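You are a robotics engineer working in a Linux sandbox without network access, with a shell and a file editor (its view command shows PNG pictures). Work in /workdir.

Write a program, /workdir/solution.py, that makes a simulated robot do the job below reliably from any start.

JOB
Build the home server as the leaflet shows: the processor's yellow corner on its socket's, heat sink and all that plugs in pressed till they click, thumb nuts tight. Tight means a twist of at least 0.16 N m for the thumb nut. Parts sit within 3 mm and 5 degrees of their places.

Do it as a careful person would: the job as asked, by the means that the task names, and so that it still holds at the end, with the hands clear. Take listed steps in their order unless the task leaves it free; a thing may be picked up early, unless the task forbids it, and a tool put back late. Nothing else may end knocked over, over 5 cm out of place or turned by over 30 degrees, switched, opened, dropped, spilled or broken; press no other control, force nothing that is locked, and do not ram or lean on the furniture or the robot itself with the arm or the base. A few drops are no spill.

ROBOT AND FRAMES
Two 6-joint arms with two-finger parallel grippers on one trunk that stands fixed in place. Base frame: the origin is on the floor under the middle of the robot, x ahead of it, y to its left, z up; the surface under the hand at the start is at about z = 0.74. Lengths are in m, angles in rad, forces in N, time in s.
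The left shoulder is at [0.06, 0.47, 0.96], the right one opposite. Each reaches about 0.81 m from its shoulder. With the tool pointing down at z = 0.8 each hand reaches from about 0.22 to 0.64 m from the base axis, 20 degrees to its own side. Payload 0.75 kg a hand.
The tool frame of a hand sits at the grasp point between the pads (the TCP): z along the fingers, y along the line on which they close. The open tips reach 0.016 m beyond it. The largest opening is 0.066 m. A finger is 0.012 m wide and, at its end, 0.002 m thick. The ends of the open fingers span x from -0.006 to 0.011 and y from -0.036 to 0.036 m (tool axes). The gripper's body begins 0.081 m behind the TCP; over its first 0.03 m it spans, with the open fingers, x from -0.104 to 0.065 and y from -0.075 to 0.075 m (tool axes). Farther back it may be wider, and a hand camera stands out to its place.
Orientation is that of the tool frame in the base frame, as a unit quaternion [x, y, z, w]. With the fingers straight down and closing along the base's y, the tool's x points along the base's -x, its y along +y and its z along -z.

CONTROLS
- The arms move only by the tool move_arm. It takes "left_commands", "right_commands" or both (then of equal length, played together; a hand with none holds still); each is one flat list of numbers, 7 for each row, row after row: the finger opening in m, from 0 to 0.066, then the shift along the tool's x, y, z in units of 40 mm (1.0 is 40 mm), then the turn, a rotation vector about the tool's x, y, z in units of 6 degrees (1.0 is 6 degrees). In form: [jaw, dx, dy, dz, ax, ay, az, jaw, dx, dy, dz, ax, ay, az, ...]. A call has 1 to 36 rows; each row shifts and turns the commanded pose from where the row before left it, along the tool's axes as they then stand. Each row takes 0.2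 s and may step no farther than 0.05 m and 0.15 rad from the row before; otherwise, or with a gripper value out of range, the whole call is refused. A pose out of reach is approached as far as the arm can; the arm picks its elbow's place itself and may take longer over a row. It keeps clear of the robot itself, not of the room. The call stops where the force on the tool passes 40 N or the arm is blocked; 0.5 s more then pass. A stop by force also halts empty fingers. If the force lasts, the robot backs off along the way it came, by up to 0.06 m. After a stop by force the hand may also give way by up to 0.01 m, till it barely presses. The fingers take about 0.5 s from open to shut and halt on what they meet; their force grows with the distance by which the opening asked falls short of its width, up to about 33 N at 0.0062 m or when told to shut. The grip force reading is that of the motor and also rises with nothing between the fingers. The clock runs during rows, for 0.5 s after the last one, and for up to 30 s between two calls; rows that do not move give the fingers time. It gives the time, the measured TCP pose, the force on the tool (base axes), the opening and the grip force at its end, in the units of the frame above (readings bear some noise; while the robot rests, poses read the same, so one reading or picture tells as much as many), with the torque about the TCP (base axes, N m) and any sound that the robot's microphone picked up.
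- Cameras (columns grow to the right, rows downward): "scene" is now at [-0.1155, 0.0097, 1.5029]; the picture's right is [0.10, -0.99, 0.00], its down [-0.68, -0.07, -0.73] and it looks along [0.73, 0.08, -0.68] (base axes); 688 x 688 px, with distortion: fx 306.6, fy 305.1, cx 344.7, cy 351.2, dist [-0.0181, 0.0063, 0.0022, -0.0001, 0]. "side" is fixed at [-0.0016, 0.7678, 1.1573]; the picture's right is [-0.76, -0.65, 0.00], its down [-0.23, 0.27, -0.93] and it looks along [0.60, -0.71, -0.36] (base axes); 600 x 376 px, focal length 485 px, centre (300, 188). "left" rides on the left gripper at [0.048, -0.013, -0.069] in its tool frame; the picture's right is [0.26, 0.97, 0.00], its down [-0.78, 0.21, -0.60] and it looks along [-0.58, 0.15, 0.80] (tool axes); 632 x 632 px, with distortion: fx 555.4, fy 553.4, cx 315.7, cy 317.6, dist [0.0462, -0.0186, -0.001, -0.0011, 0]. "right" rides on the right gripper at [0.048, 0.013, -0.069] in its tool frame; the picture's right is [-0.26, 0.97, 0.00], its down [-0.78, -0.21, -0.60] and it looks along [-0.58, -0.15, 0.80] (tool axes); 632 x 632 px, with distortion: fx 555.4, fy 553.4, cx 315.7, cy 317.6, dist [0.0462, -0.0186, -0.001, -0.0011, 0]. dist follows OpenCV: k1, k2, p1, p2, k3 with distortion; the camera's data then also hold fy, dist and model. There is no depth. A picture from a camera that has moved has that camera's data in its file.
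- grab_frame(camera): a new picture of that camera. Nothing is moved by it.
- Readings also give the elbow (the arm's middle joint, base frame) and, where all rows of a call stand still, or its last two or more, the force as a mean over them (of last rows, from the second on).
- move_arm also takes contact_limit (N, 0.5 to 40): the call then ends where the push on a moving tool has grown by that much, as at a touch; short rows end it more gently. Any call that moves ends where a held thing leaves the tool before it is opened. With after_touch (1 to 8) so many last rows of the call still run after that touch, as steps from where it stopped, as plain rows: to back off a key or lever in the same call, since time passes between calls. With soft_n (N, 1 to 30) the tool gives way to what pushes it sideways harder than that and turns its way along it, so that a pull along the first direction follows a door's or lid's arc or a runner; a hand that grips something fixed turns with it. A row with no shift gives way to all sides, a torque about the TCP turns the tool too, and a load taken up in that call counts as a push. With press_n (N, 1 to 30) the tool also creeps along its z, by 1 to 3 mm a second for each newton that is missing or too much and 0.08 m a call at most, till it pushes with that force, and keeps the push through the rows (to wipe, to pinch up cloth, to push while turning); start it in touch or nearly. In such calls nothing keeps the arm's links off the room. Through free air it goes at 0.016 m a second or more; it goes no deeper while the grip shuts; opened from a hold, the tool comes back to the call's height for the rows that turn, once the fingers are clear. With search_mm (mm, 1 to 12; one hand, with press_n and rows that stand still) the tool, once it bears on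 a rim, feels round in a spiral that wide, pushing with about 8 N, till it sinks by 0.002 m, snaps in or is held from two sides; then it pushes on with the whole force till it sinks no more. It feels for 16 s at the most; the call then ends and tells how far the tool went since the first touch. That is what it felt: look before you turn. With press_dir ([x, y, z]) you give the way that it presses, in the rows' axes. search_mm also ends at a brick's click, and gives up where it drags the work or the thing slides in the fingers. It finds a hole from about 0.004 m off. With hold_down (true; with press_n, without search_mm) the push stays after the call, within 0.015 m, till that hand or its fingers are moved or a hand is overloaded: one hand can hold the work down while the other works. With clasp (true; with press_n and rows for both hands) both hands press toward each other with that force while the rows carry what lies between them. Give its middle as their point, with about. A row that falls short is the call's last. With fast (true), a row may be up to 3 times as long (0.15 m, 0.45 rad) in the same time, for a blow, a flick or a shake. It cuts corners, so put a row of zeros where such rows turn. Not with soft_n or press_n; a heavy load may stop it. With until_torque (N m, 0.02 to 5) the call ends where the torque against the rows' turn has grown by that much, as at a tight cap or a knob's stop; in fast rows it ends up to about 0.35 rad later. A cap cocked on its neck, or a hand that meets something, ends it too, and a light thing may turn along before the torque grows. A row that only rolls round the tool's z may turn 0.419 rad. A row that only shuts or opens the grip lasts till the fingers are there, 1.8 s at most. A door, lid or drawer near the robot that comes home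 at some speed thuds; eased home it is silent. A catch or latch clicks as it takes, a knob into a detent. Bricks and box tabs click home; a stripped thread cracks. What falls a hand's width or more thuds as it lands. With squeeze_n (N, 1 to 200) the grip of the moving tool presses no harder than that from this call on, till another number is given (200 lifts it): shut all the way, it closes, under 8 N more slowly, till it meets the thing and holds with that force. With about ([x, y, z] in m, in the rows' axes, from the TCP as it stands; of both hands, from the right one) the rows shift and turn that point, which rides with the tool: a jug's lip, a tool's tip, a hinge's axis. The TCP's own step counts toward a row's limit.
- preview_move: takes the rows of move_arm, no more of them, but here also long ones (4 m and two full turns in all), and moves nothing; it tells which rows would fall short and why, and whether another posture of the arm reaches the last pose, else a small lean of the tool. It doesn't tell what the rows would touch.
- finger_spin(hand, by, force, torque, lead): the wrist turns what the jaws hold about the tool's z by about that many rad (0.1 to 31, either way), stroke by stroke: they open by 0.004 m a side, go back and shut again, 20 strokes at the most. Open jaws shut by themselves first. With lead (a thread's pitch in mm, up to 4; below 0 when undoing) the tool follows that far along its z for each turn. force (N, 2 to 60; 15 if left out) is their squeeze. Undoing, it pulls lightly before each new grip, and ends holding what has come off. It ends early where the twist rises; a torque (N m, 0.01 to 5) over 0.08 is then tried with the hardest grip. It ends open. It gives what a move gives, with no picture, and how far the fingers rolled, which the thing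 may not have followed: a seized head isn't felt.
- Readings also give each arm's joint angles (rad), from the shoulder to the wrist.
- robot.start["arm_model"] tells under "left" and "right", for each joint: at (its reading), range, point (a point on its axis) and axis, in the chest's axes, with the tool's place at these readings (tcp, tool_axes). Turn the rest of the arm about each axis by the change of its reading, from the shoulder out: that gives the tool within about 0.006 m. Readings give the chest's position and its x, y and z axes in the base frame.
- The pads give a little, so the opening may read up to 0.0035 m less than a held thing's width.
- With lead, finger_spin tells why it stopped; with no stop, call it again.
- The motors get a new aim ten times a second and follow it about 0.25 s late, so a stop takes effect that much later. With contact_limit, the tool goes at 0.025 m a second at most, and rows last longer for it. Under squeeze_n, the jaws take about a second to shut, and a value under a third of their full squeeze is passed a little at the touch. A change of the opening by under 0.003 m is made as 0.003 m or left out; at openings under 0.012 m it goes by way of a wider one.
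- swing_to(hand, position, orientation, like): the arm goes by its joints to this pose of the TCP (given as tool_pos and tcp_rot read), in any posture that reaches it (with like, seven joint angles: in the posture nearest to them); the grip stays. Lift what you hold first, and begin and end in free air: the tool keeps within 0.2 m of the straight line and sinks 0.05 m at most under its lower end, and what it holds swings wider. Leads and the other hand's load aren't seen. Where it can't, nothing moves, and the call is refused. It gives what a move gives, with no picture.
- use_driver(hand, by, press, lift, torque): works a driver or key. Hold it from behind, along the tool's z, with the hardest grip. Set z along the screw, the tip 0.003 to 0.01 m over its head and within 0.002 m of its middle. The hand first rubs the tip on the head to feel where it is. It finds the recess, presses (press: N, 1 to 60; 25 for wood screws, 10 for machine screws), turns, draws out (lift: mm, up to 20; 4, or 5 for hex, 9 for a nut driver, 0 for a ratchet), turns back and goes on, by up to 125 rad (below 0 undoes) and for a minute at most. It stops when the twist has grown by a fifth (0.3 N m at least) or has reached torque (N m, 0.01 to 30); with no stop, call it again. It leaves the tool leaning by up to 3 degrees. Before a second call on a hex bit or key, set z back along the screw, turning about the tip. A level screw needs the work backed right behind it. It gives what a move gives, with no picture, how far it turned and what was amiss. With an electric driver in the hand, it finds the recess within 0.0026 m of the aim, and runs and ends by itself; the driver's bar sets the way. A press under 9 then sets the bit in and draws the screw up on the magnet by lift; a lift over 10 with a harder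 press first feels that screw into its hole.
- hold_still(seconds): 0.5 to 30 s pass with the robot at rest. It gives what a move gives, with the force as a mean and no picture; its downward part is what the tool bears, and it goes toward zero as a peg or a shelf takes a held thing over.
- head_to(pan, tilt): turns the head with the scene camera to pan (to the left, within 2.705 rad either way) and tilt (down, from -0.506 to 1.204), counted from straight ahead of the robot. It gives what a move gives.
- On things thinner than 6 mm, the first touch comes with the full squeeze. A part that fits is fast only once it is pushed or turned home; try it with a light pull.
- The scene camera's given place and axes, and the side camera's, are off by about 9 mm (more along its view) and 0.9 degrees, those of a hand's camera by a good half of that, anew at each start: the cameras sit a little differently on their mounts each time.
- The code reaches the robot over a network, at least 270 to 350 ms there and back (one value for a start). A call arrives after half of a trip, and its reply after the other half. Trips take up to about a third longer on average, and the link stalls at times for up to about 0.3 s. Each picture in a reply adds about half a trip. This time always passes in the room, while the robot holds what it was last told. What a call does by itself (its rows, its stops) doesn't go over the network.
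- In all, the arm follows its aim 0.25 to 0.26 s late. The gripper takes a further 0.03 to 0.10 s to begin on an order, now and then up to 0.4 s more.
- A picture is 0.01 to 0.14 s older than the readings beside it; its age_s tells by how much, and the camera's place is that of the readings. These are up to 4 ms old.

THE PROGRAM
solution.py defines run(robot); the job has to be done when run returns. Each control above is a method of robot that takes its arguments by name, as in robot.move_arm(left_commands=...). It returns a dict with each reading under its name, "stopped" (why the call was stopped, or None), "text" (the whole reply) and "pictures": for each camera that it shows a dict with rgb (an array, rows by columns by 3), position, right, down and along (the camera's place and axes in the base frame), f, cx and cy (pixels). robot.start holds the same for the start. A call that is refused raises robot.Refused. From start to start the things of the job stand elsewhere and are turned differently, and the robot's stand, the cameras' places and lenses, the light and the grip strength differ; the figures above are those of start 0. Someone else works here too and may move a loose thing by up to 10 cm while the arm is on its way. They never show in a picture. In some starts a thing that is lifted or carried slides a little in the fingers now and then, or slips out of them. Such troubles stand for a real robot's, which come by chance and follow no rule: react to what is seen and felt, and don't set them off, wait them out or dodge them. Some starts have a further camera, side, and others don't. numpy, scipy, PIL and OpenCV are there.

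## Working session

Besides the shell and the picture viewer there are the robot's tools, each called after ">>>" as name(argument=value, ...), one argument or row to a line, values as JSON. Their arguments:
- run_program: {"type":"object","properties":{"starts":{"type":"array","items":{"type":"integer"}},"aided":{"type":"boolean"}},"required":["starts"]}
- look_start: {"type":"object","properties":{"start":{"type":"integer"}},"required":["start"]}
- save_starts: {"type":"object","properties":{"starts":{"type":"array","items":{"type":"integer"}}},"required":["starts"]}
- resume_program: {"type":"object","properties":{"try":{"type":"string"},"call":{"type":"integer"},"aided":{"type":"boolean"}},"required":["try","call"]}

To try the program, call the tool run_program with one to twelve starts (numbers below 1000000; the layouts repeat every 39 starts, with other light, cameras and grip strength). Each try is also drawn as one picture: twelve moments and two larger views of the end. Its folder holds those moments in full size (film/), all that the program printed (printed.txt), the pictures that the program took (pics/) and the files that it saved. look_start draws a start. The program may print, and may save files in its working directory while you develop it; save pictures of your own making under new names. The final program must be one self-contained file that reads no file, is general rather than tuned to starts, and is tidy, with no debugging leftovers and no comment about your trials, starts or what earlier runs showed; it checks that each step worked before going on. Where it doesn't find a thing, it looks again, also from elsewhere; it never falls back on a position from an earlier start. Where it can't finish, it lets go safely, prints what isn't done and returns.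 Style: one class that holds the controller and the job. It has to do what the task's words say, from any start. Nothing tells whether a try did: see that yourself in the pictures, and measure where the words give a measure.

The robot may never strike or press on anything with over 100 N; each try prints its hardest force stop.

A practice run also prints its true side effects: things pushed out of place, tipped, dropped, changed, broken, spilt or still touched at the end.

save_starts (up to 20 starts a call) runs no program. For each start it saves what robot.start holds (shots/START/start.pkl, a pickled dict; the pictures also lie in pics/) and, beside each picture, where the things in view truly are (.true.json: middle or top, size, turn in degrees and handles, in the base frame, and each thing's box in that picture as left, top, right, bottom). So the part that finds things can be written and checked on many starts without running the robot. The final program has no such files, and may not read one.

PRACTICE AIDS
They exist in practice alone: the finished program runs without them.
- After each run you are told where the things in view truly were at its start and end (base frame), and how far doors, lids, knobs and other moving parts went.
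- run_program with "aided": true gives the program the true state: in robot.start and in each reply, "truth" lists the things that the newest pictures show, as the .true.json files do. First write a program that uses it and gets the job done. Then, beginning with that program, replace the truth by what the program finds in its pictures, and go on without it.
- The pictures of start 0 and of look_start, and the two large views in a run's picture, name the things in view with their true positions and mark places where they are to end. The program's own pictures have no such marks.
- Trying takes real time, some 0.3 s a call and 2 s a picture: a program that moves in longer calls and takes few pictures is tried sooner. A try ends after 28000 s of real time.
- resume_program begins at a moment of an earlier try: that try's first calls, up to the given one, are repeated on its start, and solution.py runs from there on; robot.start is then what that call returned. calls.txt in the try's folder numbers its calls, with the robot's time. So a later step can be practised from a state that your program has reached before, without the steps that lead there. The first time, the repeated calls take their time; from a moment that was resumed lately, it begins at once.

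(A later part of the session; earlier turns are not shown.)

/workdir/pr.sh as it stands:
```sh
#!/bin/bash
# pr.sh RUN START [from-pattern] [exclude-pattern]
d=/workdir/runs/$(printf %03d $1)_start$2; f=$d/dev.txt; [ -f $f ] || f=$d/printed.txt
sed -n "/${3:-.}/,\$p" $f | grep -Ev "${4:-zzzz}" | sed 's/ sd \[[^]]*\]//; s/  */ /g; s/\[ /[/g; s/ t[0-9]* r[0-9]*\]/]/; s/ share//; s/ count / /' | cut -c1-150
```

```bash
cd /workdir && ls runs | tail -8 && wc -l src/*.py && ./pr.sh 32 6 | tail -60
```

```text
027_start27
028_start21
028_start35
029_start21
030_start21
031_start21
032_start27
032_start6
  108 src/10_geom.py
   73 src/20_arm.py
  245 src/30_models.py
  304 src/40_vision.py
  474 src/50_class.py
  246 src/55_stage.py
  237 src/60_parts.py
  191 src/70_job.py
 1878 total
[200] pic 37 left processor 0.13 16 move [0.9 4.7 -0.2 -0.4 0.3 0.5]
[200] pic 37 left processor 0.14 17 move [3.8 4.8 0.3 0.4 0.2 0.5]
[200] pic 37 left processor 0.13 15 move [-1.0 -0.7 -1.4 0.0 -0.3 1.0]
[200] pic 37 left processor 0.13 15 move [1.1 0.9 -1.4 -0.4 -0.7 1.0]
[200] pic 37 left processor 0.12 14 move [2.0 1.0 -1.7 -0.5 0.7 0.5]
[200] pic 37 left processor 0.13 15 move [0.9 -0.6 -0.3 0.3 0.0 0.1]
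[200] HUNT 37 processor False 
[202] pic 38 left parts tray 0.68 320 move [-0.7 -0.1 0.1 -0.0 0.0 0.1]
[202] pic 38 left processor 0.26 31 move [-5.3 4.2 -0.6 -1.5 0.7 -0.4]
[202] pic 38 left processor 0.27 32 move [-4.9 4.1 0.4 -0.1 -0.2 -0.5]
[202] pic 38 left processor 0.17 20 move [-0.2 0.0 1.3 -0.3 -0.4 0.4]
[202] pic 38 left processor 0.16 19 move [0.5 0.1 1.7 0.4 0.2 0.1]
[202] pic 38 left processor 0.07 8 move [0.2 0.1 -1.7 -0.5 -0.5 4.3]
[202] pic 38 left processor 0.08 8 move [-0.0 -0.2 -1.6 0.1 -0.4 4.3]
[202] HUNT 38 processor False 
[204] pic 39 left parts tray 0.63 214 move [0.3 -0.3 0.1 -0.0 -0.0 0.0]
[204] pic 39 left processor 0.17 18 move [3.8 -2.6 0.2 1.1 -0.2 0.9]
[204] pic 39 left processor 0.17 18 move [3.8 -2.9 -0.1 -0.6 0.4 -0.4]
[204] pic 39 left processor 0.32 25 move [-0.8 3.6 9.7 -3.5 0.7 1.7]
[204] pic 39 left processor 0.34 26 move [1.0 -2.9 8.8 4.3 -0.2 1.6]
[204] pic 39 left processor 0.31 26 move [-4.7 -2.3 11.1 0.4 -3.4 1.5]
[204] pic 39 left processor 0.34 26 move [1.7 3.0 7.3 1.0 5.1 0.6]
[204] HUNT 39 processor False 
Trouble: the processor is not to be found
[204] REGROUP processor
[204] MARK regroup
[209] pic 40 scene chassis 0.83 958 move [0.0 -0.0 0.1 -0.0 0.0 0.1]
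[211] pic 41 left chassis 0.63 476 move [0.2 0.3 0.0 0.0 -0.0 -0.0]
[211] pic 41 left chassis 0.64 477 move [0.0 0.0 0.0 0.0 -0.0 -0.0]
[211] pic 41 left chassis 0.34 245 move [3.2 0.0 -0.2 0.0 0.1 -0.1]
[211] pic 41 left chassis 0.33 259 move [-3.5 0.3 -0.7 -0.0 0.1 -2.9]
[211] pic 41 left chassis 0.63 475 move [6.6 -9.7 0.1 -0.1 -0.0 7.9]
[211] HUNT 41 chassis False 
[213] pic 42 left parts tray 0.53 217 move [0.2 0.4 0.1 0.0 -0.0 -0.1]
[213] pic 42 left processor 0.13 15 move [3.9 4.6 -0.0 -0.7 0.3 0.2]
[213] pic 42 left processor 0.13 16 move [3.9 4.6 0.1 -0.3 0.9 0.1]
[213] pic 42 left processor 0.12 14 move [2.0 0.5 0.4 0.2 -0.6 -0.1]
[213] pic 42 left processor 0.19 23 move [0.6 -0.5 -0.2 0.3 0.0 -0.2]
[213] pic 42 left processor 0.13 15 move [-0.7 -2.2 -0.8 0.4 -0.5 0.1]
[213] pic 42 left processor 0.02 1 move [1.5 0.6 -2.8 0.4 -0.4 0.1]
[213] HUNT 42 processor False 
[215] pic 43 left parts tray 0.70 334 move [-0.3 -0.4 -0.3 -0.0 0.0 0.2]
[215] pic 43 left processor 0.27 32 move [-4.9 4.2 0.2 -0.1 -1.3 -0.7]
[215] pic 43 left processor 0.27 32 move [-5.3 4.3 -0.2 -0.7 0.4 -0.5]
[215] pic 43 left processor 0.16 16 move [-0.7 -1.8 -1.4 -1.1 0.3 0.4]
[215] pic 43 left processor 0.14 15 move [0.5 -1.6 -0.9 0.8 0.4 0.1]
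[215] pic 43 left processor 0.15 18 move [0.0 -0.4 0.7 0.6 0.0 -0.4]
[215] pic 43 left processor 0.12 13 move [-0.2 -0.9 0.2 0.1 1.1 0.9]
[215] HUNT 43 processor False 
[217] pic 44 left parts tray 0.66 213 move [-0.1 -0.0 -0.0 -0.0 -0.0 0.0]
[217] pic 44 left processor 0.17 18 move [3.5 -3.3 0.5 -0.2 0.5 0.1]
[217] pic 44 left processor 0.17 18 move [4.0 -3.4 0.1 -0.8 -0.9 -0.5]
[217] pic 44 left processor 0.28 29 move [-4.8 0.9 4.7 -3.8 -1.3 5.8]
[217] pic 44 left processor 0.28 35 move [-1.4 -2.4 5.7 3.1 -1.1 4.5]
[217] pic 44 left processor 0.31 23 move [-3.7 -1.9 9.8 -1.9 -2.6 1.0]
[217] pic 44 left processor 0.31 29 move [-2.6 -7.1 7.0 -0.7 -3.0 4.7]
[217] HUNT 44 processor False 
Trouble: the processor is not to be found
Stopped: the processor could not be fitted. Not done: processor, heat sink, first memory module, second memory module, controller card, network card, 
[221] end
```

```bash
cd /workdir && cat src/50_class.py
```

```text
# ---------------------------------------------------------------- the controller and the job

STIFFNESS = np.array([43.0, 265.0, 227.0, 78.0, 37.0, 10.4])
SAG = np.array([0.0, -0.012, -0.006, 0.0, -0.008, 0.0])
SLACK = np.array([0.008, 0.022, 0.016, 0.004, 0.0, 0.008])
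STICKY = np.array([True] * 3 + [False] * 3)
FICKLE = np.array([0.002, 0.004, 0.004])
STEADY = np.array([0.0006, 0.0008, 0.001, 0.002, 0.002, 0.002])
OPEN, NUT_OPENING = 0.066, 0.037
PINCH = np.array([0.003, 0, 0.008])
TIGHT = 0.21
PLUGS = ("heat sink", "card", "stick")
REACH = {"tube": 0.738, "cover": 0.66, "nut": 0.572}
PLAINLY = {"cover": 0.55, "tube": 0.4, "nut": 0.4, "heat sink": 0.4, "processor": 0.4}


class Trouble(Exception):
    """A step did not work out."""


class ServerBuilder:
    """Keeps a joint estimate of the arms' errors and of all the things' poses, and does the job by it."""

    def __init__(self, robot):
        self.robot = robot
        start = robot.start
        self.chain = {side: chain_of(start["arm_model"][side], np.array(start["chest position"])) for side in SIDES}
        self.angles, self.gap, self.force = {}, {}, {}
        self.note(start)
        self.trend = {side: np.zeros(6) for side in SIDES}
        self.slack = {side: SLACK.copy() for side in SIDES}
        self.sag = {side: SAG.copy() for side in SIDES}
        self.asked = dict(self.angles)
        self.aim = {side: self.angles[side] + SAG for side in SIDES}
        self.jaw = {side: OPEN for side in SIDES}
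        self.held = {side: None for side in SIDES}
        self.mounts = {side: [inv(self.tool_read(side)) @ camera_pose(start["pictures"][side])] for side in SIDES}
        names = [f"{side} {what}" for side in SIDES for what in ("joints", "play", "camera")]
        names += ["scene camera", *SHAPES]
        self.index = {name: slice(6 * k, 6 * k + 6) for k, name in enumerate(names)}
        self.cov = np.zeros((6 * len(names), 6 * len(names)))
        self.value, self.parent = {}, {}
        for side in SIDES:
            self.believe(f"{side} joints", np.zeros(6), np.eye(6) * (1.8 * DEG) ** 2)
            self.believe(f"{side} play", np.zeros(6), np.eye(6) * 0.0006 ** 2)
            self.believe(f"{side} camera", self.mounts[side][0], spread_of((5, 5, 5, 0.6, 0.6, 0.6)), side)
        self.nested, self.fitted, self.clicked, self.sought = set(), set(), set(), set()
        self.cache, self.bound, self.home = {}, {}, {}
        self.stand = skin(STAND, 15)
        self.table_edge = None
        self.heard = ""

    # ------------------------------------------------------------ what is known

    def believe(self, name, value, doubt, parent=None):
        """Starts anew on one entry of the estimate."""
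        at = self.index[name]
        self.value[name], self.parent[name] = value, parent
        self.cov[at, :] = self.cov[:, at] = 0
        self.cov[at, at] = doubt

    def loosen(self, name, doubt):
        self.cov[self.index[name], self.index[name]] += doubt

    def true_angles(self, side):
        return self.angles[side] + self.value[f"{side} joints"] + self.value[f"{side} play"]

    def tool_read(self, side):
        return forward(self.chain[side], self.angles[side])

    def where(self, name):
        """The pose of a hand, a camera or a thing in the base frame."""
        if name is None:
            return np.eye(4)
        if name in SIDES:
            return forward(self.chain[name], self.true_angles(name))
        return self.where(self.parent[name]) @ self.value[name]

    def rates(self, name):
        """How that pose twists, in its own frame, with the estimate's errors."""
        rates = np.zeros((6, len(self.cov)))
        if name in SIDES:
            own = np.kron(np.eye(2), self.where(name)[:3, :3].T) @ jacobian(self.chain[name], self.true_angles(name))
            rates[:, self.index[f"{name} joints"]] = rates[:, self.index[f"{name} play"]] = own
        elif name is not None:
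            rates = adjoint(inv(self.value[name])) @ self.rates(self.parent[name])
            rates[:, self.index[name]] += np.eye(6)
        return rates

    def relative(self, name, base):
        pose = inv(self.where(base)) @ self.where(name)
        return pose, self.rates(name) - adjoint(inv(pose)) @ self.rates(base)

    def rests_on(self, name, parent, doubt):
        """Notes that a thing, where it now is, has passed to another support."""
        pose, rates = self.relative(name, parent)
        at, shared = self.index[name], rates @ self.cov
        self.cov[at, :], self.cov[:, at] = shared, shared.T
        self.cov[at, at] = shared @ rates.T + doubt
        self.value[name], self.parent[name] = pose, parent
        self.nested.discard(name)

    def things(self):
        return [name for name in SHAPES if name in self.value]

    def model(self, name):
        """A thing's edge model, with the parts that sit in their places on it."""
        riders = tuple((part, part in self.fitted) for part in PARTS
                       if part in self.nested and self.parent[part] == name)
        if (name, riders) not in self.cache:
            blocks = list(SHAPES[name])
            for part, fitted in riders:
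                blocks += moved(SHAPES[part], PARTS[part]["seat" if fitted else "home"])
            self.cache[name, riders] = solid(blocks, 1.2 if name in PARTS else 2.5)
        return self.cache[name, riders]

    def obstacles(self, ignore=()):
        """Points on all the things that stand about."""
        clouds = [self.stand]
        for name in self.things():
            if name not in ignore and self.parent[name] not in SIDES:
                if name not in self.cache:
                    self.cache[name] = skin(SHAPES[name])
                clouds.append(carry(self.where(name), self.cache[name]))
        return np.concatenate(clouds)

    # ------------------------------------------------------------ looking

    def look(self, camera):
        pic = dict(self.robot.grab_frame(camera=camera)["pictures"][camera])
        pic["camera"] = f"{camera} camera"
        if camera == "scene":
            if pic["camera"] in self.value:
                self.believe(pic["camera"], self.value[pic["camera"]], spread_of((2, 2, 3, 0.15, 0.15, 0.15)))
            else:
                self.believe(pic["camera"], camera_pose(pic), spread_of((7, 7, 12, 0.8, 0.8, 0.8)))
            return pic
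        self.mounts[camera].append(inv(self.tool_read(camera)) @ camera_pose(pic))
        first = self.mounts[camera][0]
        mount = first @ twist(np.median([untwist(inv(first) @ later) for later in self.mounts[camera]], 0))
        self.angles[camera] = self.refined(camera, (camera_pose(pic) @ inv(mount))[:3, 3])
        blur = self.cov[self.index[pic["camera"]], self.index[pic["camera"]]][:3, :3].trace() ** 0.5
        size = 2 * int(7 + 3 * blur / MM) + 1
        pic["hidden"] = cv2.dilate(finger_mask(pic, self.value[pic["camera"]], self.gap[camera]),
                                   cv2.getStructuringElement(cv2.MORPH_ELLIPSE, (size, size)))
        return pic

    def surroundings(self, pic, name):
        """The models of all else that may hide a thing or stand behind it, with their poses in the camera."""
        camera = inv(self.where(pic["camera"]))
        others = [(self.model(thing), camera @ self.where(thing)) for thing in self.things()
                  if thing not in (name, "clear cover") and thing not in self.nested]
        if name in self.nested:
            self.nested.remove(name)
            others = self.surroundings(pic, name)
            self.nested.add(name)
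            return others
        return others + [(solid(hand_blocks(side, self.gap[side])), camera @ self.where(side))
                         for side in SIDES if pic["camera"] != f"{side} camera"]

    def match(self, pic, name, extra=0.0):
        """Fits a thing's model to a picture, starting from the estimate; extra widens the search."""
        pose, rates = self.relative(name, pic["camera"])
        doubt = rates @ self.cov @ rates.T + spread_of((0.12, 0.12, 0.12, 0.04, 0.04, 0.04)) + extra
        found = seek(pic, self.model(name), pose, doubt, self.surroundings(pic, name))
        return {**found, "name": name, "extra": extra, "doubt": doubt, "rates": rates,
                "move": untwist(inv(pose) @ found["pose"])}

    def accept(self, found):
        """Takes a fit into the estimate."""
        self.loosen(found["name"], found["extra"])
        belief = np.linalg.inv(found["doubt"])
        gain = self.cov @ found["rates"].T @ belief
        left = np.linalg.inv(belief + found["info"])
        self.cov -= gain @ (found["doubt"] - left) @ gain.T
        self.cov = (self.cov + self.cov.T) / 2
        step = gain @ found["move"]
        for name, value in self.value.items():
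            part = step[self.index[name]]
            self.value[name] = value @ twist(part) if value.ndim == 2 else value + part

    def see(self, pic, name, widths=(0.0,), least=0.4, enough=0.6):
        """Looks for a thing near where it is thought to be, ever more widely; gives the share of it found, or 0."""
        best = None
        for extra in widths:
            found = self.match(pic, name, extra)
            if found["count"] >= 9 and found["share"] >= (least if best is None else best["share"] + 0.08):
                best = found
                if found["share"] >= enough:
                    break
        if best is None:
            return 0.0
        self.accept(best)
        return best["share"]

    def hunt(self, pic, name, around, radius, least=0.4, swing=np.pi):
        """Searches a picture for a thing that stands within radius of a pose, turned by up to swing either way."""
        parent, before = self.parent[name], (self.value.get(name), self.cov.copy())
        guesses, step = scan(pic, self.model(name), inv(self.where(pic["camera"])), around, radius,
                             min(swing, np.pi / len(turns_of(name))))
        taken = [self.where(twin)[:2, 3] for twin in self.things() if twin != name and kind_of(twin) == kind_of(name)]
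        loose = name in PARTS
        close, best = spread_of((step / MM / 2, step / MM / 2, 1 + 2 * loose, 0.05 + loose, 0.05 + loose, 2)), None
        for guess in guesses:
            if all(norm(guess[:2, 3] - place) > 0.012 for place in taken):
                self.believe(name, inv(self.where(parent)) @ guess, close, parent)
                found = self.match(pic, name)
                if found["count"] >= 12 and found["share"] >= (least if best is None else best["share"]):
                    best = {**found, "guess": self.value[name]}
        if best is None:
            self.value[name], self.cov = before
            if before[0] is None:
                del self.value[name]
            return False
        wide = spread_of((40, 40, 0, 0, 0, 15))
        self.believe(name, best["guess"], close, parent)
        self.accept({**best, "extra": wide, "doubt": best["doubt"] + wide})
        self.nested.discard(name)
        return True

    def locate(self, pic, name, least=0.4):
        """Looks for a thing where it was and, if it is not plainly there, wherever it may have been pushed to."""
        plain = 0.38 if name == "chassis" and "clear cover" in self.fitted else 0.5
        share = self.see(pic, name, [spread_of((s, s, 0, 0, 0, s / 3)) for s in (0.5, 4)], least, plain)
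        if share > plain:
            return True
        return self.hunt(pic, name, self.where(name), 0.11, max(share + 0.12, plain - 0.05), 30 * DEG) or share > 0

    # ------------------------------------------------------------ moving

    def refined(self, side, place):
        """The joint readings, which are coarse, mended to agree with the tool's place as read."""
        rates = jacobian(self.chain[side], self.angles[side])[:3]
        miss = place - self.tool_read(side)[:3, 3]
        return self.angles[side] + rates.T @ np.linalg.solve(rates @ rates.T + 0.04 ** 2 * np.eye(3), miss)

    def note(self, reply):
        for side in SIDES:
            self.angles[side] = np.array(reply[f"{side}_joint angles"])[JOINTS]
            self.angles[side] = self.refined(side, np.array(reply[f"{side}_tool_pos"]))
            self.gap[side] = reply[f"{side}_finger_gap"]
            self.force[side] = np.array(reply[f"{side}_force"])

    def call(self, control, **arguments):
        before = dict(self.angles)
        reply = getattr(self.robot, control)(**arguments)
        self.note(reply)
        self.heard += str(reply.get("heard") or "")
        for side in SIDES:
            travel = norm(self.angles[side] - before[side])
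            self.believe(f"{side} play", np.zeros(6), np.eye(6) * 0.0006 ** 2)
            self.loosen(f"{side} joints", np.eye(6) * min(travel, 1.0) * 0.0003 ** 2)
        return reply

    def solve(self, side, pose):
        """The readings at which the tool truly is at pose, or None."""
        angles = inverse(self.chain[side], pose)
        return None if angles is None else angles - self.value[f"{side} joints"]

    def play(self, aims, step=0.035, still=1, **options):
        """Leads the arms' commands through lists of joint angles, in rows of at most step (m)."""
        tracks = {side: [self.aim[side]] for side in aims}
        for stage in zip(*aims.values()):
            count = 1
            for side, aim in zip(aims, stage):
                span = tracks[side][-1] + np.linspace(0, 1, 4)[:, None] * (aim - tracks[side][-1])
                moves = [apart(b, a) for a, b in itertools.pairwise(forward(self.chain[side], q) for q in span)]
                longest = max(max(norm(move[:3]) / step, norm(move[3:]) / min(0.125, 6 * step)) for move in moves)
                count = max(count, int(3 * longest) + 1)
            for side, aim in zip(aims, stage):
                tracks[side] += list(np.linspace(tracks[side][-1], aim, count + 1)[1:])
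        rows = {}
        for side, track in tracks.items():
            track += track[-1:] * still
            poses = [forward(self.chain[side], angles) for angles in track]
            rows[side] = [np.r_[self.jaw[side], untwist(inv(a) @ b) / ([0.04] * 3 + [6 * DEG] * 3)]
                          for a, b in itertools.pairwise(poses)]
        total = len(rows[side])
        for first in range(0, total, 36):
            reply = self.call("move_arm", **options, **{f"{side}_commands": np.ravel(part[first:first + 36]).tolist()
                                                        for side, part in rows.items()})
            for side, track in tracks.items():
                self.aim[side] = track[min(first + 36, total)]
                if reply["stopped"]:
                    self.aim[side] = self.angles[side] + self.sag[side]
            if reply["stopped"]:
                break
        return reply

    def lead(self, side, angles):
        """By how much the commands must run ahead of the joints; the shoulder rubs more as the arm reaches out."""
        reach = norm((forward(self.chain[side], angles)[:3, 3] - self.chain[side]["point"][1])[:2])
        return self.trend[side] * self.slack[side] / 2 * [1, 0.25 + reach / 0.6, 1, 1, 1, 1]

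    def aims_for(self, side, postures):
        """Commands that bring the joints to these readings in turn, in spite of their friction."""
        aims, last = [], np.where(STICKY, self.angles[side], self.asked[side])
        for posture in postures:
            moving = np.abs(posture - last) > STEADY
            self.trend[side] = np.where(moving, np.sign(posture - last), self.trend[side])
            last = np.where(moving | ~STICKY, posture, last)
            aims.append(last + self.sag[side] + self.lead(side, last))
        self.asked[side] = last
        return aims

    def drive(self, postures, free=True, **options):
        """Moves the arms through lists of readings; moves that end free of any touch teach sag and friction."""
        before, trends = dict(self.angles), dict(self.trend)
        reply = self.play({side: self.aims_for(side, path) for side, path in postures.items()}, **options)
        for side in postures if free and not reply["stopped"] else ():
            near = norm(self.asked[side] - before[side]) < 0.15
            beyond = (self.angles[side] - self.asked[side]) * self.trend[side]
            turned = near & STICKY & (trends[side] * self.trend[side] < 0)
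            self.slack[side] = np.clip(self.slack[side] - 0.6 * turned * beyond, 0, 2.2 * SLACK)
            sag = self.aim[side] - self.angles[side] - self.lead(side, self.angles[side])
            self.sag[side] = self.sag[side] + np.where(STICKY, 1, 0.4 if near else 0.8) * (sag - self.sag[side])
        return reply

    def learn_friction(self, side):
        """Rocks the big joints to and fro in free air."""
        posture = self.angles[side]
        for way in (1, -1, 1, -1):
            self.drive({side: [posture - way * 0.012 * STICKY]}, still=2)

    def straight(self, side, goal, start=None):
        """The readings along a straight line to goal, or None."""
        start = self.where(side) if start is None else start
        count = int(max(norm(apart(goal, start)[:3]) / 0.012, norm(apart(goal, start)[3:]) / 0.1)) + 1
        path = [self.solve(side, between(start, goal, k / count)) for k in range(1, count + 1)]
        return None if any(angles is None for angles in path) else path

    def glide(self, side, goal, step=0.015, **options):
        path = self.straight(side, goal)
        if path is None:
            raise Trouble(f"the {side} hand cannot reach that far")
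        return self.drive({side: path}, step=step, **options)

    def posture_for(self, side, goal, point, height=1.0 * MM, lean=0.9 * DEG):
        """Readings that put a point of the tool at its place in the pose goal, sparing the joints that stick."""
        scale = np.array([0.5 * MM, 0.5 * MM, height, lean, lean, 0.5 * DEG])
        tool = self.where(side)
        miss = apart(goal @ frame(point), tool @ frame(point)) / scale
        rates = adjoint(frame(-tool[:3, :3] @ point)) @ jacobian(self.chain[side], self.true_angles(side))
        rates /= scale[:, None]
        options = []
        for big in itertools.product((0, 1), repeat=3):
            used = rates * np.r_[big, 1, 1, 1]
            step = np.linalg.solve(used.T @ used + 30 * np.eye(6), used.T @ miss)
            risk = big * FICKLE * np.where(step[:3] * self.trend[side][:3] > 0, 0.35, 1)
            options.append((norm(miss - rates @ step) ** 2 + ((rates[:, :3] * risk) ** 2).sum(), step))
        return self.angles[side] + min(options, key=lambda option: option[0])[1]

    def settle(self, side, goal, point=(0, 0, 0), within=1.0 * MM, height=1.5 * MM, lean=1.3 * DEG):
        """Brings a point of the tool to its place in the pose goal, in free air."""
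        for _ in range(4):
            miss = apart(goal @ frame(point), self.where(side) @ frame(point))
            if norm(miss[:2]) < within and abs(miss[2]) < height and norm(miss[3:]) < lean:
                return
            self.drive({side: [self.posture_for(side, goal, point, height)]}, step=0.012, still=2)

    def strain(self, side, point, force):
        """By how much the commands must lead the joints for a point of the tool to push with this force."""
        rates = jacobian(self.chain[side], self.true_angles(side))
        return rates.T @ np.r_[force, np.cross(self.where(side)[:3, :3] @ point, force)] / STIFFNESS

    def bear(self, side, goal, point, forces, guided=False, **options):
        """Leads the tool to goal and has its point push with each force in turn, by winding up the joints."""
        aim = self.aims_for(side, [self.posture_for(side, goal, point, *(2 * MM, 0.2 * DEG)[:2 * guided])])[0]
        aims = [aim + self.strain(side, point, force) for force in forces]
        return self.play({side: aims}, **{"step": 0.012, "still": 2, **options})

    def relax(self, side, lean=0.0):
        """Takes the load off a hand where it is, but for a lean (N) downward."""
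        self.trend[side], self.asked[side] = np.zeros(6), self.angles[side]
        self.play({side: [self.angles[side] + self.sag[side] + self.strain(side, np.zeros(3), -lean * UP)]}, step=0.02)

    def set_jaw(self, side, opening, **options):
        self.jaw[side] = float(np.clip(opening, 0, OPEN))
        return self.call("move_arm", **{f"{side}_commands": [self.jaw[side], 0, 0, 0, 0, 0, 0]}, **options)

    def clearance(self, side, points, gap=None):
        """A function that gives the room round the hand and what it holds, at a pose of the tool."""
        hand = bounds(hand_blocks(side, max(self.gap[side], self.jaw[side]) if gap is None else gap))
        load = self.held[side]
        if load is None:
            return lambda pose: room_around(hand, pose, points)
        boxes, grasp = bounds(SHAPES[load]), self.value[load]
        return lambda pose: min(room_around(hand, pose, points), room_around(boxes, pose @ grasp, points))

    def in_way_of(self, side):
        """Points on all that a hand must keep clear of: the things, the other hand and its load."""
        blocks, load = hand_blocks(other(side), max(self.gap[other(side)], 0.02)), self.held[other(side)]
        clouds = [self.obstacles(), carry(self.where(other(side)), skin(blocks, 15))]
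        return np.concatenate(clouds + ([carry(self.where(load), skin(SHAPES[load]))] if load else []))

    def lifted(self, side, pose, height):
        """Readings that raise the tool from pose to height, drawing it towards its shoulder where they must."""
        inward = self.chain[side]["point"][1] - pose[:3, 3]
        inward *= [1, 1, 0] / np.hypot(*inward[:2])
        path, drawn = [], 0.0
        for rise in np.arange(height - pose[2, 3], 0, -0.015)[::-1]:
            while drawn < 0.2:
                angles = self.solve(side, shifted(pose, UP * rise + inward * drawn))
                if angles is not None:
                    path.append(angles)
                    break
                drawn += 0.002
        return path

    def lift(self, side, by, step=0.015):
        tool = self.where(side)
        return self.drive({side: self.lifted(side, tool, tool[2, 3] + by)}, step=step)

    def route(self, side, goal, end):
        """The lowest clear way to a pose and its readings, end: how much it cuts into the margins, and its readings."""
        room, start = self.clearance(side, self.in_way_of(side)), self.where(side)
        ends = [(room(pose) - 0.003, pose) for pose in (start, goal)]
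        routes = []
        for height in (0, *np.arange(min(start[2, 3], goal[2, 3]) + 0.03, TABLE_Z + 0.4, 0.03)):
            up, down = self.lifted(side, start, height), self.lifted(side, goal, height)[::-1]
            route = up + up[-1:] + down[:1] + down + [end]
            worst = 0.0
            for a, b in itertools.pairwise([self.angles[side], *route]):
                count = int(np.abs((b - a) * [1, 1, 1, 0.5, 0.5, 0.25]).max() / 0.025) + 2
                for angles in np.linspace(a, b, count)[1:]:
                    pose = forward(self.chain[side], angles + self.value[f"{side} joints"])
                    wanted = min(0.028, *(least + 0.4 * norm(apart(pose, near) * [1, 1, 0, 0.1, 0.1, 0.1])
                                          for least, near in ends))
                    worst = max(worst, (wanted - room(pose)) / max(wanted, 0.01))
            routes.append((worst + 0.002 * len(routes), route))
            if worst < 0.1:
                break
        return min(routes, key=lambda option: option[0])

    def travel(self, side, goal):
        """Takes the tool to a pose in free air, over whatever stands in between."""
        end = self.solve(side, goal)
        if end is None:
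            raise Trouble(f"the {side} hand cannot reach that far")
        if np.abs(end - self.angles[side]).max() < 0.02 and abs(self.gap[side] - self.jaw[side]) < 0.003:
            return
        risk, route = self.route(side, goal, end)
        if risk > 0.85:
            raise Trouble(f"the {side} hand has no clear way")
        last = route[-2] if len(route) > 1 else self.angles[side]
        route.insert(-1, end + (last - end) * min(1, 0.03 / max(norm(last - end), 1e-6)))
        if self.drive({side: route}, step=0.025 if self.held[side] else 0.04, still=2)["stopped"]:
            raise Trouble(f"the {side} hand was stopped on its way")

    def park(self, side, aside=0.36):
        self.travel(side, frame((0.36, aside if side == "left" else -aside, TABLE_Z + 0.31), DOWN))

    def view_of(self, side, target, distance, heading, tilt):
        """The tool's pose at which its camera has target in the clear upper part of its picture."""
        axes = rot("z", heading) @ rot("y", -tilt) @ DOWN
        eye = self.value[f"{side} camera"]
        return frame(target - axes @ carry(eye, np.array([0, -0.28, 0.96]) * distance), axes)

    def vantage(self, side, target, distance, heading=None, tilt=0.0):
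        """Takes a hand to where its camera sees target, as nearly from the asked direction as it can."""
        away = target - self.chain[side]["point"][1]
        heading = np.arctan2(away[1], away[0]) if heading is None else heading
        room = self.clearance(side, self.in_way_of(side), None if self.held[side] else OPEN)
        ways = itertools.product(np.arange(-180, 180, 15) * DEG, np.arange(-10, 51, 10) * DEG, (1, 1.2, 1.45))
        for turn, lean, farther in sorted(ways, key=lambda w: abs(w[0]) + 2 * abs(w[1] - tilt) + 2 * w[2]):
            pose = self.view_of(side, target, distance * farther, heading + turn, lean)
            angles = self.solve(side, pose)
            if angles is not None and ease_of(self.chain[side], angles) > 0.15 and room(pose) >= 0.03:
                if not self.held[side] and room(self.where(side)) > 0.01:
                    self.jaw[side] = OPEN
                self.travel(side, pose)
                return True
        return False
```

```bash
cd /workdir && cat src/55_stage.py
```

```text
    # ------------------------------------------------------------ finding the things

    def overview(self):
        """Finds the chassis and the two trays beside it in a picture from the head; gives that picture."""
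        for attempt, (pan, tilt) in enumerate(((0, 0), (0, 0.85), (0.2, 0.7), (-0.2, 0.95))):
            for side in SIDES:
                self.park(side, 0.36 + 0.05 * attempt)
            if attempt:
                self.call("head_to", pan=pan, tilt=tilt)
            for name in ("scene camera", "chassis", *TRAYS):
                self.value.pop(name, None)
                self.parent[name] = None
            pic = self.look("scene")
            if self.hunt(pic, "chassis", lying(0.47, 0, 0), 0.22) and all(
                    self.hunt(pic, tray, lying(0.47, self.where("chassis")[1, 3] + aside, 0), 0.2)
                    for tray, aside in zip(TRAYS, (0.28, -0.28))):
                return pic
        raise Trouble("the chassis and its trays are not in sight")

    def near_edge(self, pic):
        """Where the bright table top begins in front of the robot."""
        ahead, aside = np.arange(0.15, 0.5, 0.002), np.arange(-0.4, 0.4, 0.01)
        points = np.stack(np.broadcast_arrays(ahead[:, None], aside, TABLE_Z), -1)
        uv = pixels(pic, carry(inv(self.where(pic["camera"])), points)).astype(np.float32)
        blue = np.percentile(cv2.remap(smooth(pic, 1.0), uv, None, cv2.INTER_LINEAR)[..., 2], 70, axis=1)
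        return ahead[np.argmax(blue > 0.75 * blue.max())]

    def survey(self):
        """Finds the things and the table's edge, and lets each hand learn its errors by looking at them."""
        self.parent.update({name: part["on"] for name, part in PARTS.items()})
        self.nested = set(PARTS) - {"clear cover"}
        pic = self.overview()
        for name, part in PARTS.items():
            self.believe(name, spot(part["home"]), spread_of((0.4, 0.4, 0.2, 0.2, 0.2, 0.4)), part["on"])
        for side, tray, inward in zip(SIDES, TRAYS, (-DEG, DEG)):
            for distance, heading, tilt in ((0.34, 20, 0), (0.25, -80, 0), (0.25, 110, 0), (0.25, 30, 35)):
                if self.vantage(side, self.where(tray)[:3, 3] + 0.03 * UP, distance, heading * inward, tilt * DEG):
                    self.locate(self.look(side), tray)
            self.find(side, "chassis")
            self.learn_friction(side)
            self.park(side)
        self.find("right", "clear cover")
        self.table_edge = self.near_edge(pic)
        self.home = {name: self.where(name) for name in ("chassis", *TRAYS)}

    def find(self, side, name):
        """Looks for a thing from above, and from other sides if need be, till it is found."""
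        place, support = self.where(name)[:3, 3], self.parent[name]
        outward = place - self.chain[side]["point"][1]
        distance = {"chassis": 0.33, "cover": 0.38}.get(kind_of(name), 0.27)
        doubts = [spread_of((s, s, 0, 0, 0, s / 2)) for s in (0.5, 6)]
        for turn, tilt in ((0, 0), (60, 10), (-60, 10)):
            if self.vantage(side, place + 0.02 * UP, distance, np.arctan2(*outward[1::-1]) + turn * DEG, tilt * DEG):
                pic = self.look(side)
                if support:
                    self.locate(pic, support, 0.3)
                share = self.see(pic, name, doubts)
                if share > 0.65 or self.hunt(pic, name, self.where(name), 0.12, max(share + 0.1, 0.45)) or share:
                    if name == "clear cover" and share <= 0.65:
                        self.see(pic, name, (0.0, spread_of((2, 2, 6, 5, 5, 1))), enough=1)
                    return
        raise Trouble(f"the {name} is not to be found")

    # ------------------------------------------------------------ sliding the chassis and the trays

    def holds_on(self, side, name, path, opening):
        """The ways for a hand to hold a thing: how many poses of its path each can follow, a merit, and the grip."""
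        riders = [part for part in PARTS if self.parent[part] == name]
        room, passing = (self.clearance(side, points[points[:, 2] > TABLE_Z + 0.015], opening)
                         for points in (self.obstacles(), self.obstacles(ignore=[name, *riders])))
        options = []
        for grip, cost in handles_of(name):
            eases = []
            for pose in path:
                angles = self.solve(side, pose @ grip)
                if angles is None or ease_of(self.chain[side], angles) < 0.15:
                    break
                eases.append(ease_of(self.chain[side], angles))
            approach = [path[0] @ grip @ frame((0, 0, -back)) for back in (0, 0.025, 0.05)]
            merit = self.merit(side, approach, room) if eases else 0
            if merit > 0:
                count = next((k for k in range(len(eases)) if passing(path[k] @ grip) < 0.004), len(eases))
                options.append((count, merit + min(eases) - cost, grip))
        return options

    def choose_holds(self, sides, name, path, opening):
        """Grips for one hand, or for two that keep apart, and how many poses of the path they can follow."""
        hand = hand_blocks("left", opening)
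        boxes, points = bounds(hand), skin(hand, 15)
        teams = itertools.product(*(self.holds_on(side, name, path, opening) for side in sides))
        for team in sorted(teams, key=lambda team: (-min(hold[0] for hold in team), -sum(hold[1] for hold in team))):
            count, grips = min(hold[0] for hold in team), [hold[2] for hold in team]
            if count < min(3, len(path)):
                break
            spans = [(pose @ grips[0] - pose @ grips[-1])[1, 3] for pose in path[:count]]
            left, right = path[0] @ grips[0], path[0] @ grips[-1]
            if len(sides) == 1 or (min(spans) > 0.1 and room_around(boxes, left, carry(right, points)) >= 0.03):
                return count, dict(zip(sides, grips))
        raise Trouble(f"the {name} cannot be taken hold of")

    def haul(self, sides, path):
        """Leads what the hands hold along a path, learning on the way how hard each must pull; ends at a snag."""
        grips = {side: inv(path[0]) @ self.where(side) for side in sides}
        pulls = {side: np.zeros(3) for side in sides}
        for k, pose in enumerate(path[1:] + path[-1:] * 4, 2):
            postures = {side: self.solve(side, pose @ grips[side]) for side in sides}
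            if any(angles is None for angles in postures.values()):
                return
            aims = {side: [self.aims_for(side, [postures[side]])[0] + self.strain(side, PINCH, pulls[side])]
                    for side in sides}
            if self.play(aims, step=0.007, still=0)["stopped"] or min(self.gap[side] for side in sides) < 0.001:
                return
            misses = {side: (carry(pose @ grips[side], PINCH) - carry(self.where(side), PINCH))[:2] for side in sides}
            worst = max(norm(miss) for miss in misses.values())
            if (k >= len(path) and worst < 0.004) or worst > 0.032:
                return
            for side, miss in misses.items():
                give = jacobian(self.chain[side], self.true_angles(side))[:2]
                more = 0.8 * np.linalg.solve(give / STIFFNESS @ give.T, miss)
                pull = pulls[side][:2] + more * min(1, 6 / max(norm(more), 1))
                pulls[side][:2] = pull * min(1, 20 / max(norm(pull), 1))

    def footing(self, sides):
        """A level frame that goes along with what these hands hold."""
        tools = [self.where(side) for side in sides]
        points = np.array([carry(tool, PINCH) for tool in tools])
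        across = points[0] - points[1] if len(sides) == 2 else tools[0][:3, 1]
        return lying(*points.mean(0)[:2], np.arctan2(across[1], across[0]))

    def shove(self, name, *goals):
        """Slides the chassis with both hands, or a tray with one, by way of these poses."""
        sides = SIDES if name == "chassis" else (SIDES[TRAYS.index(name)],)
        path = [self.where(name)]
        for start, goal in itertools.pairwise((path[0], *goals)):
            span = apart(goal, start)
            count = int((norm(span[:2]) + 0.13 * abs(span[5])) / 0.018) + 1
            path += [between(start, goal, k / count) for k in range(1, count + 1)]
        opening = 0.032 if name == "chassis" else 0.014
        for side in SIDES:
            self.park(side)
        count, grips = self.choose_holds(sides, name, path, opening)
        for side in sides:
            self.reach_for(side, name, grips[side], opening)
        for side in sides:
            self.set_jaw(side, 0)
        before = inv(self.footing(sides)) @ self.where(name)
        self.haul(sides, path[:count])
        for side in sides:
            self.relax(side)
        self.value[name] = self.footing(sides) @ before
        self.loosen(name, spread_of((3, 3, 0, 0, 0, 1.5)))
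        for side in sides:
            self.set_jaw(side, opening)
            self.back_off(side)
        for side in sides[::-1]:
            self.park(side)
        self.locate(self.look("scene"), name, 0.3)

    def slide(self, name, goal, within, turn=np.pi):
        """Shoves a thing till it is within this distance and turn of goal."""
        for _ in range(5):
            miss = apart(goal, self.where(name))
            if norm(miss[:2]) < within and abs(miss[5]) < turn:
                return
            self.shove(name, goal)
        raise Trouble(f"the {name} does not slide into place")

    def make_room(self, low, high):
        """Slides the trays outward till the table is clear from y = low to y = high."""
        for name, sign, limit in zip(TRAYS, (1, -1), (high, low)):
            for _ in range(3):
                tray = self.where(name)
                need = sign * (limit - inner_rim(tray, sign))
                if need < 0.006:
                    break
                way = [shifted(tray, (0, sign * (need + 0.006), 0))]
                if name == "cover tray":
                    self.straighten_cover()
                    if self.home[name][1, 3] - way[0][1, 3] > 0.02:
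                        # Out at the table's end the tray only passes along the front, clear of what stands behind.
                        nearer = (min(0, self.table_edge + 0.1 - tray[0, 3]), 0, 0)
                        way = [shifted(tray, nearer), shifted(way[0], nearer)]
                self.shove(name, *way)

    def straighten_cover(self):
        """Lays a cover that hangs over its tray's rim back in the middle."""
        name, home = "clear cover", spot(PARTS["clear cover"]["home"])
        off = untwist(inv(home) @ self.value[name])
        if self.parent[name] == "cover tray" and norm(off[:2]) + 0.1 * abs(wrap(off[5], np.pi)) > 0.018:
            self.park("left")
            self.fetch("right", name, "cover tray", home)
            self.set_down("right", name)

    def spare_reach(self, name, chassis):
        """How much farther off a part's seat could be for its hand, with the chassis at this pose."""
        kind = kind_of(name)
        place = carry(chassis, np.array(PARTS[name]["seat"]) * MM * (kind in REACH))
        return REACH.get(kind, 0.556) - norm((place - self.chain[hand_for(name)]["point"][1])[:2])

    def work_place(self, names, ahead, margin):
        """The pose for the chassis at which the first of these parts, and most after it, are in reach."""
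        def worth(place):
            spares = [self.spare_reach(name, place) for name in names]
            served = len(list(itertools.takewhile(lambda spare: spare >= margin, spares)))
            return served, min(spares[0], margin), -abs(place[1, 3] - self.home["chassis"][1, 3])

        height = self.where("chassis")[2, 3]
        return max((lying(ahead, y, -np.pi / 2, height) for y in np.arange(-0.1, 0.14, 0.003)), key=worth)

    def turn_chassis(self, work):
        """Turns the chassis round, well back from the table's edge and clear of the trays."""
        aside = max(inner_rim(self.where("cover tray"), -1) + 0.158, work[1, 3] - 0.035)
        pivot = (max(0.4, self.table_edge + 0.15), aside, work[2, 3])
        self.make_room(min(work[1, 3] - 0.124, aside - 0.158), max(work[1, 3] + 0.124, aside + 0.158))
        self.slide("chassis", frame(pivot, self.where("chassis")[:3, :3]), 0.012)
        self.slide("chassis", frame(pivot, work[:3, :3]), 0.03, 15 * DEG)

    def stage(self, names):
        """Stands the chassis square on the table where the first of these parts is in reach."""
        ahead = max(0.365, self.table_edge + 0.1)
        for attempt in range(6):
            chassis = self.where("chassis")
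            askew, beyond = abs(wrap(yaw_of(chassis) + np.pi / 2)), chassis[0, 3] - ahead
            if askew < 7 * DEG and -0.015 < beyond < 0.025 and self.spare_reach(names[0], chassis) > 0:
                return
            work = self.work_place(names, ahead, 0.008 + 0.003 * attempt)
            if askew > 22 * DEG:
                self.turn_chassis(work)
            self.make_room(work[1, 3] - 0.124, work[1, 3] + 0.124)
            self.shove("chassis", work)
        raise Trouble("the chassis does not slide into place")

    def tidy_up(self):
        """Slides the trays back to where they stood, with the server between them."""
        astray = [name for name in TRAYS if norm(apart(self.home[name], self.where(name))[:2]) > 0.03]
        rims = [inner_rim(self.home[name], sign) for name, sign in zip(TRAYS, (1, -1))]
        chassis = self.where("chassis")
        if astray and not rims[1] + 0.11 < chassis[1, 3] < rims[0] - 0.11:
            self.slide("chassis", shifted(chassis, (0, np.mean(rims) - chassis[1, 3], 0)), 0.02)
        for name, sign, rim in zip(TRAYS, (1, -1), rims):
            if name in astray:
                short = max(0, sign * (self.where("chassis")[1, 3] - rim) + 0.124)
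                goal, tray = shifted(self.home[name], (0, sign * short, 0)), self.where(name)
                self.shove(name, shifted(goal, (tray[0, 3] - goal[0, 3], 0, 0)), goal)
                self.slide(name, goal, 0.018, 15 * DEG)
```

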